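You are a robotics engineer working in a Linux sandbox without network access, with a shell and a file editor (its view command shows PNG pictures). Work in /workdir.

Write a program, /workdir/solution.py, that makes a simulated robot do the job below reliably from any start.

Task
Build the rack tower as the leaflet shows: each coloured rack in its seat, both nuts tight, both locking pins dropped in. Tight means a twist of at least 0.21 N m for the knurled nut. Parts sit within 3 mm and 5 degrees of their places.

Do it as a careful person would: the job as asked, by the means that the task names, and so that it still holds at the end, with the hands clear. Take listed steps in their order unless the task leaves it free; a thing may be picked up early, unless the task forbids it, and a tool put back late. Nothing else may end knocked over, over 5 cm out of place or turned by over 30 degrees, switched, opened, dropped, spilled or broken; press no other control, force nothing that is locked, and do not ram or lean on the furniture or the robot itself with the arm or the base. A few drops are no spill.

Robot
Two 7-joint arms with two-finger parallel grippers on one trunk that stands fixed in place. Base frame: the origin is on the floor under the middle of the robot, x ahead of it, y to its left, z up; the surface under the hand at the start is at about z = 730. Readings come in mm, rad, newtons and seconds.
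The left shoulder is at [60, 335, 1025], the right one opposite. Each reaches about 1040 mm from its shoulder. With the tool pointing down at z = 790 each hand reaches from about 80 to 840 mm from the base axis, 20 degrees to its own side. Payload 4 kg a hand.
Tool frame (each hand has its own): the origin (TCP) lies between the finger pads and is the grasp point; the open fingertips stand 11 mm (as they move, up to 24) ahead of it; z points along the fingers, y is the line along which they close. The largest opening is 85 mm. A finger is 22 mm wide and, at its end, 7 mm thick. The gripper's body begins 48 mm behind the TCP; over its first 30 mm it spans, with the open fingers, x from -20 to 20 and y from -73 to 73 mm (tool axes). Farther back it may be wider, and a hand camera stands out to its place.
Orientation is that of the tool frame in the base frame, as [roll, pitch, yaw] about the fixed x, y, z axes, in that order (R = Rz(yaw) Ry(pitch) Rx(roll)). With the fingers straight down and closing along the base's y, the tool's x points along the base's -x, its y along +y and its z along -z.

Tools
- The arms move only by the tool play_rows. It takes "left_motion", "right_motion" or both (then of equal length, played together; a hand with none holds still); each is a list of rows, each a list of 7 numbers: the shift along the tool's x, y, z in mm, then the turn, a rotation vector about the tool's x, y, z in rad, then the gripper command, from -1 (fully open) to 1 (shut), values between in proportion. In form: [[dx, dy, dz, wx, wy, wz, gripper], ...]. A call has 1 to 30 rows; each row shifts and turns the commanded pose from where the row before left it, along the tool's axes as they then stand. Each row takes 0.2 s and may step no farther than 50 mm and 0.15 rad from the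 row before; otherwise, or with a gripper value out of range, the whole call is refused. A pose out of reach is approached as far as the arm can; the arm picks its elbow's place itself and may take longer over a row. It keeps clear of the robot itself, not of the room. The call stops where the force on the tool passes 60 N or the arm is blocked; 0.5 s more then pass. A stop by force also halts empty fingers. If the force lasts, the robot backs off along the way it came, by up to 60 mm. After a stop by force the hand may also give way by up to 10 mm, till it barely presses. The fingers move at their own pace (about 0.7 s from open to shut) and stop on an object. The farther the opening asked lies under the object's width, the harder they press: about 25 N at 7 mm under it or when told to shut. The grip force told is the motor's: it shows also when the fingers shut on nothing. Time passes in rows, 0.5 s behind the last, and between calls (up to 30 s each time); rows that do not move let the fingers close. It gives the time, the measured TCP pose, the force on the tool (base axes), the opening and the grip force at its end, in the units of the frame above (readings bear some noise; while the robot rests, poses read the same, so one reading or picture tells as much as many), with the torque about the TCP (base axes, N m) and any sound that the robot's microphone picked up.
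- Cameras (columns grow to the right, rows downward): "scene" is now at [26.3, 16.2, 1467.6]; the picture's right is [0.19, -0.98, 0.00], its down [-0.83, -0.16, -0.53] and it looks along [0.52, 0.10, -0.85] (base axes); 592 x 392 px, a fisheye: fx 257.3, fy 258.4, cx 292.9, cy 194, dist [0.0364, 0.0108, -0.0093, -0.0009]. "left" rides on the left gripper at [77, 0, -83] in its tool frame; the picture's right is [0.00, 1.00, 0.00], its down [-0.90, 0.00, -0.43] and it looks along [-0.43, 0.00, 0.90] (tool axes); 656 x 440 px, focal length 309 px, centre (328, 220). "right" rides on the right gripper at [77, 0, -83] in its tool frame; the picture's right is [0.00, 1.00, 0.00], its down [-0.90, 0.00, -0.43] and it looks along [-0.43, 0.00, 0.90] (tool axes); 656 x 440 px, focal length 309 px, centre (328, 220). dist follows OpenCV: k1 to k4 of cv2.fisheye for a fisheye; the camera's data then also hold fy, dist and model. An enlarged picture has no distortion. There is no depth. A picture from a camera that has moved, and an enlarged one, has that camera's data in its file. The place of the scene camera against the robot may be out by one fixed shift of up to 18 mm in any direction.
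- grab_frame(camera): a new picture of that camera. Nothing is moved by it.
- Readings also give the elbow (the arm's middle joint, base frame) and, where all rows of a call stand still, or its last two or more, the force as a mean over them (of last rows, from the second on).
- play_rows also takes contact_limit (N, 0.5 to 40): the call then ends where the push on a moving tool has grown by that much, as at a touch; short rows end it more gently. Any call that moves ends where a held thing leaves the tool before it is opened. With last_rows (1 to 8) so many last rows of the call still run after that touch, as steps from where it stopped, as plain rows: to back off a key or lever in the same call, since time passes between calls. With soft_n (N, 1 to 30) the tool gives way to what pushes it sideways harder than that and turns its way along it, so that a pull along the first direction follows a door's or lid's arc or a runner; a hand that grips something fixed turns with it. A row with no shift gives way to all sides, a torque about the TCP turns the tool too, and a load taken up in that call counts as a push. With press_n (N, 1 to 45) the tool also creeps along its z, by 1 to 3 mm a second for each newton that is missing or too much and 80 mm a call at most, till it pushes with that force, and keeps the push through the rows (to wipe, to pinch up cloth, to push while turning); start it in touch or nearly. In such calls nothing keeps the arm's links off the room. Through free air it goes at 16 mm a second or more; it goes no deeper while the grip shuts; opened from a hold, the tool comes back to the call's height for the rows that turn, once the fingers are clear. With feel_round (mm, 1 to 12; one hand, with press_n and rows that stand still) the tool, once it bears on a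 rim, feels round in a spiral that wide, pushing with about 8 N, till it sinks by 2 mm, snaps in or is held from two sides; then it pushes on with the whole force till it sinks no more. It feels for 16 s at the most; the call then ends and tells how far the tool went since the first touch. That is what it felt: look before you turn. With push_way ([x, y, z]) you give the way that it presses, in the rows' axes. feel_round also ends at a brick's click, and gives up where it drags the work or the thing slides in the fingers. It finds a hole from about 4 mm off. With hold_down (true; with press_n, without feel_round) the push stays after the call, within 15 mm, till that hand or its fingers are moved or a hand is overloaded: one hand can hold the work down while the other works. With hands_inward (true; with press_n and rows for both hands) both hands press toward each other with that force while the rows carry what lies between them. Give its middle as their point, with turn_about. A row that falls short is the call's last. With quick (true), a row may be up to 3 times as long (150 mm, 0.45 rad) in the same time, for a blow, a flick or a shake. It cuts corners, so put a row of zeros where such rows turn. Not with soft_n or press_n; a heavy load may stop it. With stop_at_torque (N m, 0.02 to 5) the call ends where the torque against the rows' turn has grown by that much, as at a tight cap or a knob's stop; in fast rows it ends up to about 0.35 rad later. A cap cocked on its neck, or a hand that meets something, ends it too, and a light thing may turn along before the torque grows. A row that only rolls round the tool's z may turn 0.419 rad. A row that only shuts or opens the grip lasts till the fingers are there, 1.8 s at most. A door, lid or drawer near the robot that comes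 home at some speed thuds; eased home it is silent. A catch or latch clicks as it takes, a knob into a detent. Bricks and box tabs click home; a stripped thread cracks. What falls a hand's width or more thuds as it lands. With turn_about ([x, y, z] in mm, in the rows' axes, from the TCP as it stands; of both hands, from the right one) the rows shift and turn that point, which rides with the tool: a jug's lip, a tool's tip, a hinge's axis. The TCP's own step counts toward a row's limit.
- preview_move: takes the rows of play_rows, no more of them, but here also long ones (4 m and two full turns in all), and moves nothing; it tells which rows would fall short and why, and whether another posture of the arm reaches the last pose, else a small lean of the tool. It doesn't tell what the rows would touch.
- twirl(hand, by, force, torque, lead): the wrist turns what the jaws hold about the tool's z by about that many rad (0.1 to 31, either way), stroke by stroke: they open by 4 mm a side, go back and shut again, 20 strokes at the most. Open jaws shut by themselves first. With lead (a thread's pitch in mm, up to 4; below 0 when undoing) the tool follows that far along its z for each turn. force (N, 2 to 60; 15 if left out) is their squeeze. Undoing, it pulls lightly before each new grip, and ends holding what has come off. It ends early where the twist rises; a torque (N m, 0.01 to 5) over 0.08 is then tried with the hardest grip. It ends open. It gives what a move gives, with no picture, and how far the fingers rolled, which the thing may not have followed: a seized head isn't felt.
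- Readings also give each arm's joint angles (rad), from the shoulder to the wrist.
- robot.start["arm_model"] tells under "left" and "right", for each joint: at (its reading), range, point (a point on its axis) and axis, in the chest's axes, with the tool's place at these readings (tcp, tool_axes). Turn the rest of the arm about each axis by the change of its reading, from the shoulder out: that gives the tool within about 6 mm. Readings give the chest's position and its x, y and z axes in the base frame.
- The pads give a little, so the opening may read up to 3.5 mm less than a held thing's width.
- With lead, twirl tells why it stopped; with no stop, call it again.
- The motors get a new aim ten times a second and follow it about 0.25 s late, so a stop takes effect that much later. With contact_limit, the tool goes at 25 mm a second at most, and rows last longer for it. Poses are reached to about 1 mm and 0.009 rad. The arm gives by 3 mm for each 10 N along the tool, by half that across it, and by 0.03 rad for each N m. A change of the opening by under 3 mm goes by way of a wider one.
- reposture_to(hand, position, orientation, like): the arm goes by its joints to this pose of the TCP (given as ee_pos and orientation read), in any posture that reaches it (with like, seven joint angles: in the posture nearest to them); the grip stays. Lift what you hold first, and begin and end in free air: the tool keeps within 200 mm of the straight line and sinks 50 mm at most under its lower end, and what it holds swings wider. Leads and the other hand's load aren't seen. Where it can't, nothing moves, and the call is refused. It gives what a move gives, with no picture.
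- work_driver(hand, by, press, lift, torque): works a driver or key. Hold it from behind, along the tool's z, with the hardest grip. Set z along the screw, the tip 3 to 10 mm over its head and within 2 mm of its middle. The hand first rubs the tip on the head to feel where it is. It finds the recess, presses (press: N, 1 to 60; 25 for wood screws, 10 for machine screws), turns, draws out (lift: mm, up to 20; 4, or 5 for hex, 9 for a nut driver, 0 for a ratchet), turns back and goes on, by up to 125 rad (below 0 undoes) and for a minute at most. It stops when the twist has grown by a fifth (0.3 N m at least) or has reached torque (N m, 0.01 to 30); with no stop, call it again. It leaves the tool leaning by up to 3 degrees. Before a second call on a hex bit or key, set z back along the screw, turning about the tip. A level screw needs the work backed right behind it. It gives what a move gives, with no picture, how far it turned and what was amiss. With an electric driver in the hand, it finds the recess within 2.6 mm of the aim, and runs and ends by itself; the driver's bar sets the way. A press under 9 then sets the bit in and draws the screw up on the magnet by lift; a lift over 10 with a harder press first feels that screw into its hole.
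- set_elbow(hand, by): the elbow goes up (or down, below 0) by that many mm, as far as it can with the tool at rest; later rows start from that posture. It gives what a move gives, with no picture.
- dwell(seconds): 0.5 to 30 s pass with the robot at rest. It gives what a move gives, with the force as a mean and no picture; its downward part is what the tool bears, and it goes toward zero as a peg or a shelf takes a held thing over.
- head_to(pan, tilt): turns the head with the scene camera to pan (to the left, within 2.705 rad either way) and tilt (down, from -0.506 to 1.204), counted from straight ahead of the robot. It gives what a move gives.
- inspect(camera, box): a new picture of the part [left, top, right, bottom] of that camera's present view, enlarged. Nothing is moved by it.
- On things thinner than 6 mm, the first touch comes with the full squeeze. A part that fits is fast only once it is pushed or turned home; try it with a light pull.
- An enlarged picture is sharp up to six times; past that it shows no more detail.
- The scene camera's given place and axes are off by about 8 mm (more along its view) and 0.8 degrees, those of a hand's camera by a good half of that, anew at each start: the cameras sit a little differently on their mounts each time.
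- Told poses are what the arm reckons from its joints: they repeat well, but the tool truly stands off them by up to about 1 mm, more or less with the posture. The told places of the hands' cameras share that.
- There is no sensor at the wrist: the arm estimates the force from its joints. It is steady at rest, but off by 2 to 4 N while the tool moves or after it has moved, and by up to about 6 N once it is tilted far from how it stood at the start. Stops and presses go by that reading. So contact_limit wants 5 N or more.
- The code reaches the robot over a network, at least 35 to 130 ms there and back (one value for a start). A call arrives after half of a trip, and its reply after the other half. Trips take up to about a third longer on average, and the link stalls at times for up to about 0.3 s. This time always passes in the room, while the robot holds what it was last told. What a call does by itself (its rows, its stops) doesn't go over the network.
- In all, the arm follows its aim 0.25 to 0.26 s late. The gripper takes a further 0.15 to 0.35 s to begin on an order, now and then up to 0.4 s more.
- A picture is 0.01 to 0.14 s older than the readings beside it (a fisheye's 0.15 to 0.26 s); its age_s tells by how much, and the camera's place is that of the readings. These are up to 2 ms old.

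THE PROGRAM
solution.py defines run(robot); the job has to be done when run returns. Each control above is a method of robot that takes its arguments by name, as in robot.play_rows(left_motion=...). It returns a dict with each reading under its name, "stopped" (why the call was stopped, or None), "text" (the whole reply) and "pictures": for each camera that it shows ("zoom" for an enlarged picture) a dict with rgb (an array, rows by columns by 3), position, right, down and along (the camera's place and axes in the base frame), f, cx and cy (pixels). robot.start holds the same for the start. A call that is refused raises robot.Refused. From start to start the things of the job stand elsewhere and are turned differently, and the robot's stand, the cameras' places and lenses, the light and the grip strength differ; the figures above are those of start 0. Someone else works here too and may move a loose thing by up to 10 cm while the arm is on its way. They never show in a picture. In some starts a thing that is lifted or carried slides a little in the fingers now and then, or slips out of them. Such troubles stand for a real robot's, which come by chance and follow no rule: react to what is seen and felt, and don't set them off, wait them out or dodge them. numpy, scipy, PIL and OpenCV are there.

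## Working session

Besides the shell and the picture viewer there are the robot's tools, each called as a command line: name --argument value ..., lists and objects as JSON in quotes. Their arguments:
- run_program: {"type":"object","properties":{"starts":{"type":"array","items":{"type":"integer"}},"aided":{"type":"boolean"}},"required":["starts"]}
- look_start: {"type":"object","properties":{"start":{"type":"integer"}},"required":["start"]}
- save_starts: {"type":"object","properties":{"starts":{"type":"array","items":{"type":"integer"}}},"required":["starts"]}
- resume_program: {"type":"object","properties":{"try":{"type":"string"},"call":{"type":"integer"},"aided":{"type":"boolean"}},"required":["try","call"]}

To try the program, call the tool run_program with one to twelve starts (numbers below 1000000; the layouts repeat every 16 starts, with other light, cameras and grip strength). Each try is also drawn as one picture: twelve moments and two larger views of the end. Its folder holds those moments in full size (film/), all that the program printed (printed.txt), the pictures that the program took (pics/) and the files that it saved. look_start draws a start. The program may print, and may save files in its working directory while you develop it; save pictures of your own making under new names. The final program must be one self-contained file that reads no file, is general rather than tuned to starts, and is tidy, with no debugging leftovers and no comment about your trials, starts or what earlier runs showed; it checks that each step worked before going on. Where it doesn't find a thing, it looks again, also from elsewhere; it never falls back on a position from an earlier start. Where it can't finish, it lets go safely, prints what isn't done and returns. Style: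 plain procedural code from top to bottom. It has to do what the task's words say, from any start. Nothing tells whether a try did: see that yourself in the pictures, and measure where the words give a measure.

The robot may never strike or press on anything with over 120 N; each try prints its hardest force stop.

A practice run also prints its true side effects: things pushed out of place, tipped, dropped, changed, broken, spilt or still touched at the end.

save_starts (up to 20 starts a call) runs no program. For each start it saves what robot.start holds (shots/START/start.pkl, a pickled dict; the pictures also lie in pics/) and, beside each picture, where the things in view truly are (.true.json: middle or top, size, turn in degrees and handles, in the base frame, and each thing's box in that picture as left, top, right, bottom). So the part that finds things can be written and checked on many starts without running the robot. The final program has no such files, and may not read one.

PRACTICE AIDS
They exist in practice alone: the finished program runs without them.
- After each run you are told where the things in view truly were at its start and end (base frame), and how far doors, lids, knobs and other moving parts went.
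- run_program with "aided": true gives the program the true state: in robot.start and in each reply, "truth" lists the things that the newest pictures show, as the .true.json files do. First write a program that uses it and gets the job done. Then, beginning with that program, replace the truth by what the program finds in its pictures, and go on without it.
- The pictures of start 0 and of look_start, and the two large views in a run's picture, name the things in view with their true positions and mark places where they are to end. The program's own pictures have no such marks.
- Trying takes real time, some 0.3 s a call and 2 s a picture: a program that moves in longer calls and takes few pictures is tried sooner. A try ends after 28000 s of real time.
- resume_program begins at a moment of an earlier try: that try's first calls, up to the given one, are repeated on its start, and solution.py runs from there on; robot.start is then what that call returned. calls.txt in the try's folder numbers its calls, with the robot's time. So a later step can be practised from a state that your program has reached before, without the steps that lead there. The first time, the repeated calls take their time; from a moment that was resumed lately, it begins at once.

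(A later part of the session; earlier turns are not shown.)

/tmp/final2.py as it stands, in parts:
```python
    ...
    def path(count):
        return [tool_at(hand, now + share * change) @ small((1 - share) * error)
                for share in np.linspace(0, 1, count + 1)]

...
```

View /tmp/p203.png

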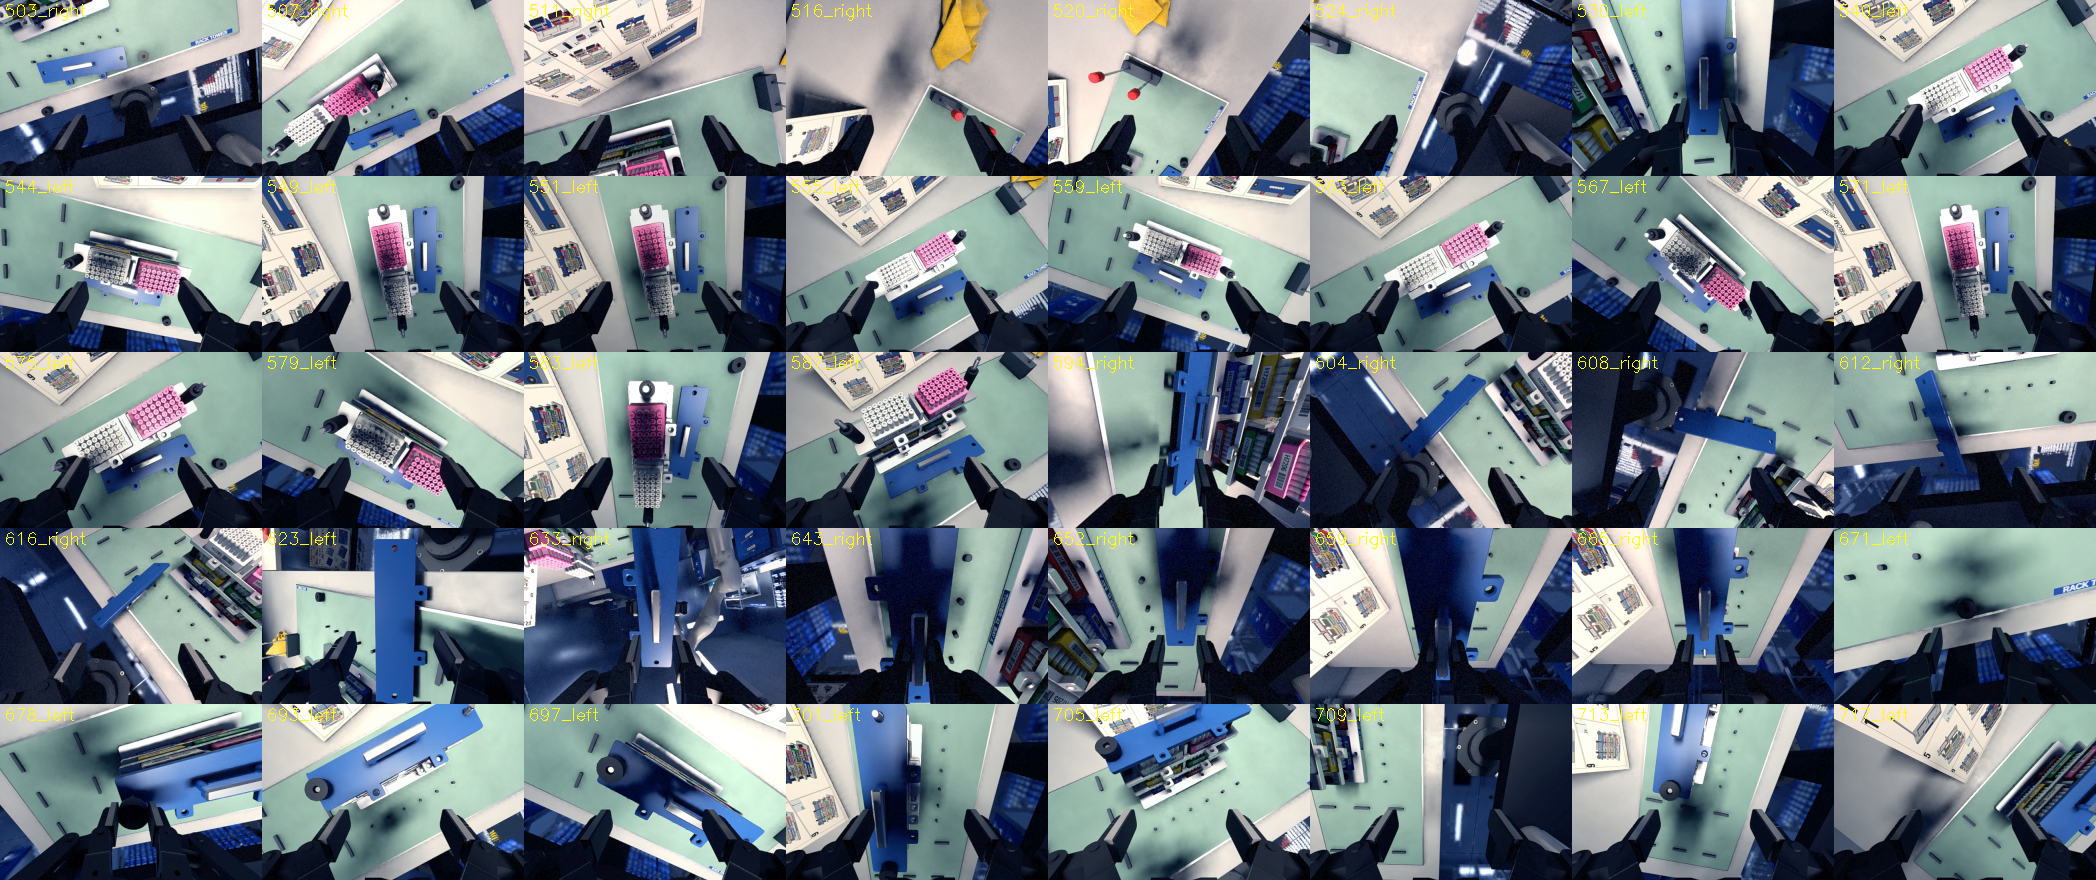

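run_program --starts '[209,210,211,212]'

```text
start 209: the program ran to its end; ended at 1253 s after 557 calls; force stops 0; side effects: none; picture: runs/028_start209/film.png
truly, at the start (base frame, mm): blue half rack middle [730.0, -275.0, 752.0], turned -61.0 degrees; tower spacer middle [422.0, 366.0, 759.0], turned -21.0 degrees; red half rack middle [459.0, -131.0, 760.0], turned -153.0 degrees; tower spacer middle [380.0, 466.0, 759.0], turned -5.0 degrees; tower shelf middle [300.0, 412.0, 754.0], turned 87.0 degrees; yellow half rack middle [585.0, -120.0, 760.0], turned -90.0 degrees; tower spacer middle [264.0, 211.0, 751.0], turned -3.0 degrees; green half rack middle [440.0, -266.0, 760.0], turned -114.0 degrees; tower spacer middle [636.0, -30.0, 759.0], turned -139.0 degrees; tower shelf middle [486.0, 370.0, 763.0], turned -90.0 degrees; white half rack middle [585.0, -235.0, 760.0], turned -90.0 degrees; tower spacer middle [352.0, 155.0, 759.0], turned 158.0 degrees; pink half rack middle [325.0, -228.0, 760.0], turned -92.0 degrees; tower spacer middle [638.0, -297.0, 759.0], turned -9.0 degrees; tower top plate middle [591.0, 370.0, 766.0], turned -90.0 degrees; locking pin middle [544.0, -326.0, 831.0], turned -90.0 degrees
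truly, at the end (base frame, mm): blue half rack middle [520.0, 130.0, 770.0], turned 90.0 degrees; red half rack middle [520.0, 30.0, 770.0], turned 90.0 degrees; tower shelf middle [511.0, 81.0, 864.0], turned -90.0 degrees; yellow half rack middle [521.0, 130.0, 821.0], turned 90.0 degrees; green half rack middle [521.0, 31.0, 821.0], turned -90.0 degrees; tower shelf middle [511.0, 81.0, 813.0], turned -90.0 degrees; white half rack middle [521.0, 130.0, 872.0], turned 90.0 degrees; pink half rack middle [520.0, 30.0, 872.0], turned -90.0 degrees; tower top plate middle [512.0, 80.0, 918.0], turned -90.0 degrees; locking pin middle [481.0, 131.0, 835.0], turned 120.0 degrees; locking pin middle [483.0, 31.0, 835.0], turned 30.0 degrees; knurled nut middle [520.0, 192.0, 915.0], turned 132.0 degrees; knurled nut middle [520.0, -32.0, 915.0], turned 155.0 degrees
The tower is built.

start 210: the program ran to its end; ended at 1119 s after 481 calls; force stops 0; side effects: none; picture: runs/028_start210/film.png
truly, at the start (base frame, mm): blue half rack middle [378.0, -110.0, 760.0], turned 11.0 degrees; tower spacer middle [449.0, 368.0, 759.0], turned -123.0 degrees; red half rack middle [744.0, -107.0, 752.0], turned -177.0 degrees; tower spacer middle [284.0, 515.0, 751.0], turned -130.0 degrees; tower shelf middle [381.0, 470.0, 763.0], turned -90.0 degrees; yellow half rack middle [585.0, -20.0, 760.0], turned -90.0 degrees; tower spacer middle [285.0, 236.0, 751.0], turned -176.0 degrees; green half rack middle [375.0, -231.0, 760.0], turned 26.0 degrees; tower spacer middle [337.0, 288.0, 759.0], turned 18.0 degrees; tower shelf middle [488.0, 527.0, 762.0], turned -96.0 degrees; white half rack middle [585.0, -135.0, 760.0], turned -90.0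 degrees; tower spacer middle [407.0, 232.0, 759.0], turned 155.0 degrees; pink half rack middle [359.0, 55.0, 760.0], turned 79.0 degrees; tower spacer middle [285.0, 87.0, 751.0], turned -6.0 degrees; tower top plate middle [643.0, 548.0, 761.0], turned -92.0 degrees; locking pin middle [544.0, -226.0, 831.0], turned -90.0 degrees
truly, at the end (base frame, mm): blue half rack middle [520.0, 229.0, 770.0], turned -90.0 degrees; red half rack middle [520.0, 131.0, 770.0], turned 90.0 degrees; tower spacer middle [520.0, 68.0, 877.0], turned -129.0 degrees; tower shelf middle [511.0, 181.0, 864.0], turned -90.0 degrees; yellow half rack middle [520.0, 230.0, 821.0], turned -90.0 degrees; tower spacer middle [521.0, 68.0, 826.0], turned -176.0 degrees; green half rack middle [521.0, 132.0, 821.0], turned 90.0 degrees; tower spacer middle [520.0, 68.0, 775.0], turned 19.0 degrees; tower shelf middle [511.0, 181.0, 813.0], turned -90.0 degrees; white half rack middle [520.0, 231.0, 872.0], turned -90.0 degrees; pink half rack middle [519.0, 130.0, 872.0], turned -90.0 degrees; tower top plate middle [511.0, 180.0, 918.0], turned -90.0 degrees; locking pin middle [482.0, 130.0, 835.0], turned 45.0 degrees; locking pin middle [482.0, 231.0, 835.0], turned -75.0 degrees; knurled nut middle [520.0, 292.0, 915.0], turned 68.0 degrees; knurled nut middle [520.0, 68.0, 915.0], turned 67.0 degrees
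The tower is built.

start 211: the program ran to its end; ended at 1091 s after 453 calls; force stops 0; side effects: none; picture: runs/028_start211/film.png
truly, at the start (base frame, mm): blue half rack middle [324.0, -34.0, 760.0], turned -123.0 degrees; tower spacer middle [511.0, -31.0, 759.0], turned -8.0 degrees; red half rack middle [508.0, -387.0, 752.0], turned -80.0 degrees; tower spacer middle [312.0, 128.0, 759.0], turned -173.0 degrees; tower shelf middle [381.0, 420.0, 763.0], turned -90.0 degrees; yellow half rack middle [748.0, -188.0, 752.0], turned 11.0 degrees; tower spacer middle [269.0, 355.0, 751.0], turned 134.0 degrees; green half rack middle [298.0, -171.0, 758.0], turned -57.0 degrees; tower spacer middle [677.0, 36.0, 740.0], turned 87.0 degrees; tower shelf middle [486.0, 420.0, 763.0], turned -90.0 degrees; white half rack middle [533.0, -127.0, 760.0], turned -17.0 degrees; tower spacer middle [352.0, 236.0, 759.0], turned -26.0 degrees; pink half rack middle [405.0, -128.0, 760.0], turned 171.0 degrees; tower spacer middle [619.0, -39.0, 759.0], turned 64.0 degrees; tower top plate middle [643.0, 488.0, 762.0], turned -80.0 degrees; locking pin middle [544.0, -276.0, 831.0], turned -90.0 degrees
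truly, at the end (base frame, mm): blue half rack middle [520.0, 179.0, 770.0], turned 90.0 degrees; red half rack middle [521.0, 81.0, 770.0], turned 90.0 degrees; tower shelf middle [511.0, 130.0, 864.0], turned -90.0 degrees; yellow half rack middle [520.0, 180.0, 821.0], turned 90.0 degrees; green half rack middle [521.0, 81.0, 821.0], turned 90.0 degrees; tower shelf middle [512.0, 130.0, 813.0], turned -90.0 degrees; white half rack middle [520.0, 179.0, 872.0], turned -90.0 degrees; pink half rack middle [520.0, 79.0, 872.0], turned 90.0 degrees; tower top plate middle [511.0, 129.0, 918.0], turned -90.0 degrees; locking pin middle [482.0, 80.0, 835.0], turned 30.0 degrees; locking pin middle [482.0, 180.0, 835.0], turned -89.0 degrees; knurled nut middle [520.0, 18.0, 915.0], turned -139.0 degrees; knurled nut middle [520.0, 242.0, 915.0], turned 6.0 degrees
The tower is built.

start 212: the program ran to its end; ended at 1138 s after 506 calls; force stops 0; side effects: none; picture: runs/028_start212/film.png
truly, at the start (base frame, mm): blue half rack middle [367.0, -332.0, 760.0], turned -29.0 degrees; tower spacer middle [369.0, 114.0, 759.0], turned 17.0 degrees; red half rack middle [301.0, -200.0, 759.0], turned -50.0 degrees; tower spacer middle [607.0, 248.0, 759.0], turned -161.0 degrees; tower shelf middle [322.0, 377.0, 757.0], turned -106.0 degrees; yellow half rack middle [618.0, -125.0, 760.0], turned -90.0 degrees; tower spacer middle [281.0, 71.0, 740.0], turned 97.0 degrees; green half rack middle [466.0, -229.0, 760.0], turned -141.0 degrees; tower spacer middle [314.0, -36.0, 759.0], turned -76.0 degrees; tower shelf middle [486.0, 370.0, 763.0], turned -90.0 degrees; white half rack middle [481.0, -113.0, 760.0], turned 83.0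 degrees; tower spacer middle [389.0, 40.0, 759.0], turned -84.0 degrees; pink half rack middle [395.0, -120.0, 760.0], turned -90.0 degrees; tower spacer middle [556.0, -405.0, 751.0], turned 120.0 degrees; tower top plate middle [669.0, 432.0, 756.0], turned -135.0 degrees; locking pin middle [544.0, -326.0, 831.0], turned -90.0 degrees
truly, at the end (base frame, mm): blue half rack middle [519.0, 130.0, 770.0], turned 90.0 degrees; tower spacer middle [520.0, -32.0, 775.0], turned 2.0 degrees; red half rack middle [520.0, 30.0, 770.0], turned 90.0 degrees; tower spacer middle [519.0, 192.0, 775.0], turned -161.0 degrees; tower shelf middle [511.0, 80.0, 864.0], turned -90.0 degrees; yellow half rack middle [519.0, 130.0, 821.0], turned 90.0 degrees; green half rack middle [519.0, 30.0, 821.0], turned -91.0 degrees; tower shelf middle [510.0, 80.0, 813.0], turned -90.0 degrees; white half rack middle [520.0, 129.0, 872.0], turned 90.0 degrees; pink half rack middle [520.0, 29.0, 872.0], turned -90.0 degrees; tower top plate middle [511.0, 80.0, 918.0], turned -90.0 degrees; locking pin middle [482.0, 30.0, 835.0], turned -18.0 degrees; locking pin middle [481.0, 131.0, 835.0], turned 121.0 degrees; knurled nut middle [520.0, 192.0, 915.0], turned -39.0 degrees; knurled nut middle [520.0, -32.0, 915.0], turned -143.0 degrees
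The tower is built.
```

run_program --starts '[213,214,215]'

```text
start 213: the program ran to its end; ended at 1109 s after 501 calls; force stops 0; side effects: none; picture: runs/029_start213/film.png
truly, at the start (base frame, mm): blue half rack middle [768.0, -257.0, 757.0], turned 109.0 degrees; tower spacer middle [557.0, -116.0, 759.0], turned -116.0 degrees; red half rack middle [632.0, -271.0, 760.0], turned -179.0 degrees; tower spacer middle [761.0, 88.0, 751.0], turned -2.0 degrees; tower shelf middle [481.0, 370.0, 763.0], turned -90.0 degrees; yellow half rack middle [696.0, -145.0, 760.0], turned -127.0 degrees; tower spacer middle [700.0, -38.0, 759.0], turned -43.0 degrees; green half rack middle [388.0, -113.0, 757.0], turned 69.0 degrees; tower spacer middle [370.0, 191.0, 751.0], turned -151.0 degrees; tower shelf middle [586.0, 370.0, 763.0], turned -90.0 degrees; white half rack middle [490.0, -265.0, 760.0], turned -49.0 degrees; tower spacer middle [717.0, 44.0, 759.0], turned -106.0 degrees; pink half rack middle [495.0, -120.0, 760.0], turned -90.0 degrees; tower spacer middle [385.0, -34.0, 751.0], turned -31.0 degrees; tower top plate middle [691.0, 370.0, 766.0], turned -90.0 degrees; locking pin middle [644.0, -326.0, 831.0], turned -90.0 degrees
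truly, at the end (base frame, mm): blue half rack middle [621.0, 130.0, 770.0], turned -90.0 degrees; tower spacer middle [621.0, 192.0, 877.0], turned -160.0 degrees; red half rack middle [621.0, 31.0, 770.0], turned 90.0 degrees; tower shelf middle [611.0, 80.0, 813.0], turned -90.0 degrees; yellow half rack middle [619.0, 130.0, 821.0], turned -90.0 degrees; green half rack middle [620.0, 31.0, 821.0], turned 90.0 degrees; tower spacer middle [620.0, 193.0, 775.0], turned 59.0 degrees; tower shelf middle [612.0, 80.0, 864.0], turned -90.0 degrees; white half rack middle [622.0, 130.0, 872.0], turned 90.0 degrees; pink half rack middle [621.0, 30.0, 872.0], turned -90.0 degrees; tower spacer middle [620.0, 192.0, 826.0], turned 179.0 degrees; tower top plate middle [612.0, 80.0, 918.0], turned -90.0 degrees; locking pin middle [583.0, 130.0, 835.0], turned -75.0 degrees; locking pin middle [582.0, 30.0, 835.0], turned -60.0 degrees; knurled nut middle [620.0, -32.0, 915.0], turned -3.0 degrees; knurled nut middle [620.0, 192.0, 915.0], turned -98.0 degrees
The tower is built.

start 214: the program ran to its end; ended at 1150 s after 472 calls; force stops 0; side effects: none; picture: runs/029_start214/film.png
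truly, at the start (base frame, mm): blue half rack middle [540.0, -285.0, 760.0], turned -90.0 degrees; tower spacer middle [718.0, 179.0, 740.0], turned 91.0 degrees; red half rack middle [633.0, -172.0, 760.0], turned -96.0 degrees; tower spacer middle [401.0, 10.0, 759.0], turned 153.0 degrees; tower shelf middle [431.0, 320.0, 763.0], turned -90.0 degrees; yellow half rack middle [726.0, -235.0, 755.0], turned 96.0 degrees; tower spacer middle [368.0, -68.0, 759.0], turned 106.0 degrees; green half rack middle [392.0, -275.0, 760.0], turned 180.0 degrees; tower spacer middle [686.0, -60.0, 759.0], turned -54.0 degrees; tower shelf middle [536.0, 320.0, 763.0], turned -90.0 degrees; white half rack middle [635.0, -285.0, 760.0], turned -90.0 degrees; tower spacer middle [370.0, 66.0, 759.0], turned 75.0 degrees; pink half rack middle [362.0, -180.0, 760.0], turned 3.0 degrees; tower spacer middle [447.0, -425.0, 740.0], turned 3.0 degrees; tower top plate middle [641.0, 320.0, 766.0], turned -90.0 degrees; locking pin middle [594.0, -376.0, 831.0], turned -90.0 degrees
truly, at the end (base frame, mm): blue half rack middle [570.0, 79.0, 770.0], turned 90.0 degrees; red half rack middle [570.0, -20.0, 770.0], turned -90.0 degrees; tower shelf middle [561.0, 29.0, 864.0], turned -90.0 degrees; yellow half rack middle [570.0, 79.0, 821.0], turned 90.0 degrees; green half rack middle [570.0, -19.0, 821.0], turned -90.0 degrees; tower shelf middle [562.0, 30.0, 813.0], turned -90.0 degrees; white half rack middle [569.0, 79.0, 872.0], turned 90.0 degrees; pink half rack middle [569.0, -20.0, 872.0], turned 90.0 degrees; tower top plate middle [561.0, 30.0, 918.0], turned -90.0 degrees; locking pin middle [532.0, 80.0, 835.0], turned 60.0 degrees; locking pin middle [531.0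, -21.0, 835.0], turned -90.0 degrees; knurled nut middle [570.0, -82.0, 915.0], turned -99.0 degrees; knurled nut middle [570.0, 142.0, 915.0], turned -129.0 degrees
The tower is built.

start 215: the program ran to its end; ended at 1147 s after 479 calls; force stops 0; side effects: none; picture: runs/029_start215/film.png
truly, at the start (base frame, mm): blue half rack middle [528.0, -355.0, 758.0], turned 6.0 degrees; tower spacer middle [382.0, -69.0, 751.0], turned -41.0 degrees; red half rack middle [726.0, 77.0, 760.0], turned -87.0 degrees; tower spacer middle [579.0, -119.0, 759.0], turned 24.0 degrees; tower shelf middle [481.0, 370.0, 763.0], turned -90.0 degrees; yellow half rack middle [833.0, -227.0, 752.0], turned -170.0 degrees; tower spacer middle [691.0, -130.0, 759.0], turned 132.0 degrees; green half rack middle [452.0, -232.0, 760.0], turned -55.0 degrees; tower spacer middle [780.0, 160.0, 740.0], turned 98.0 degrees; tower shelf middle [586.0, 370.0, 763.0], turned -90.0 degrees; white half rack middle [650.0, -225.0, 760.0], turned 33.0 degrees; tower spacer middle [511.0, 175.0, 759.0], turned -51.0 degrees; pink half rack middle [471.0, -72.0, 760.0], turned 14.0 degrees; tower spacer middle [468.0, 176.0, 759.0], turned 160.0 degrees; tower top plate middle [754.0, 443.0, 756.0], turned -98.0 degrees; locking pin middle [644.0, -326.0, 831.0], turned -90.0 degrees
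truly, at the end (base frame, mm): blue half rack middle [620.0, 131.0, 770.0], turned 90.0 degrees; red half rack middle [619.0, 30.0, 770.0], turned -90.0 degrees; tower shelf middle [611.0, 80.0, 864.0], turned -90.0 degrees; yellow half rack middle [620.0, 129.0, 821.0], turned -90.0 degrees; green half rack middle [620.0, 30.0, 821.0], turned -90.0 degrees; tower shelf middle [611.0, 80.0, 813.0], turned -90.0 degrees; white half rack middle [620.0, 130.0, 872.0], turned -90.0 degrees; pink half rack middle [620.0, 30.0, 872.0], turned 90.0 degrees; tower top plate middle [611.0, 80.0, 918.0], turned -90.0 degrees; locking pin middle [582.0, 130.0, 835.0], turned -75.0 degrees; locking pin middle [582.0, 31.0, 835.0], turned -59.0 degrees; knurled nut middle [620.0, -32.0, 915.0], turned -80.0 degrees; knurled nut middle [620.0, 192.0, 915.0], turned 9.0 degrees
The tower is built.
```

```bash
cd /workdir; md5sum solution.py /tmp/final2.py runs/029_start215/solution.py; python3 - <<'E'
import cv2, numpy as np, glob, os
for r in range(206,216):
    d=glob.glob(f'/workdir/runs/02[789]_start{r}')[0]
    names=sorted((os.path.basename(f)[:-4] for f in glob.glob(d+'/pics/*.png')),key=lambda n:int(n.split('_')[0]))[23:]
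    print(r,len(names),'twirls',sum('twirl' in l for l in open(d+'/calls.txt')))
    ims=[]
    for n in names:
        im=cv2.resize(cv2.imread(d+'/pics/'+n+'.png'),(180,121),interpolation=cv2.INTER_AREA)
        im=(255*(im/255.)**0.8).astype(np.uint8)
        cv2.putText(im,n,(2,12),0,0.42,(0,255,255),1)
        ims.append(im)
    while len(ims)%11: ims.append(ims[0]*0)
    cv2.imwrite(f'/tmp/p{r}.png',np.vstack([np.hstack(ims[i:i+11]) for i in range(0,len(ims),11)]))
E
```

```text
c4e265aef1048e7e1aaaf9888ed30ff7  solution.py
c4e265aef1048e7e1aaaf9888ed30ff7  /tmp/final2.py
c4e265aef1048e7e1aaaf9888ed30ff7  runs/029_start215/solution.py
206 70 twirls 6
207 61 twirls 6
208 72 twirls 6
209 79 twirls 6
210 66 twirls 6
211 58 twirls 6
212 68 twirls 6
213 68 twirls 6
214 62 twirls 7
215 64 twirls 6
```

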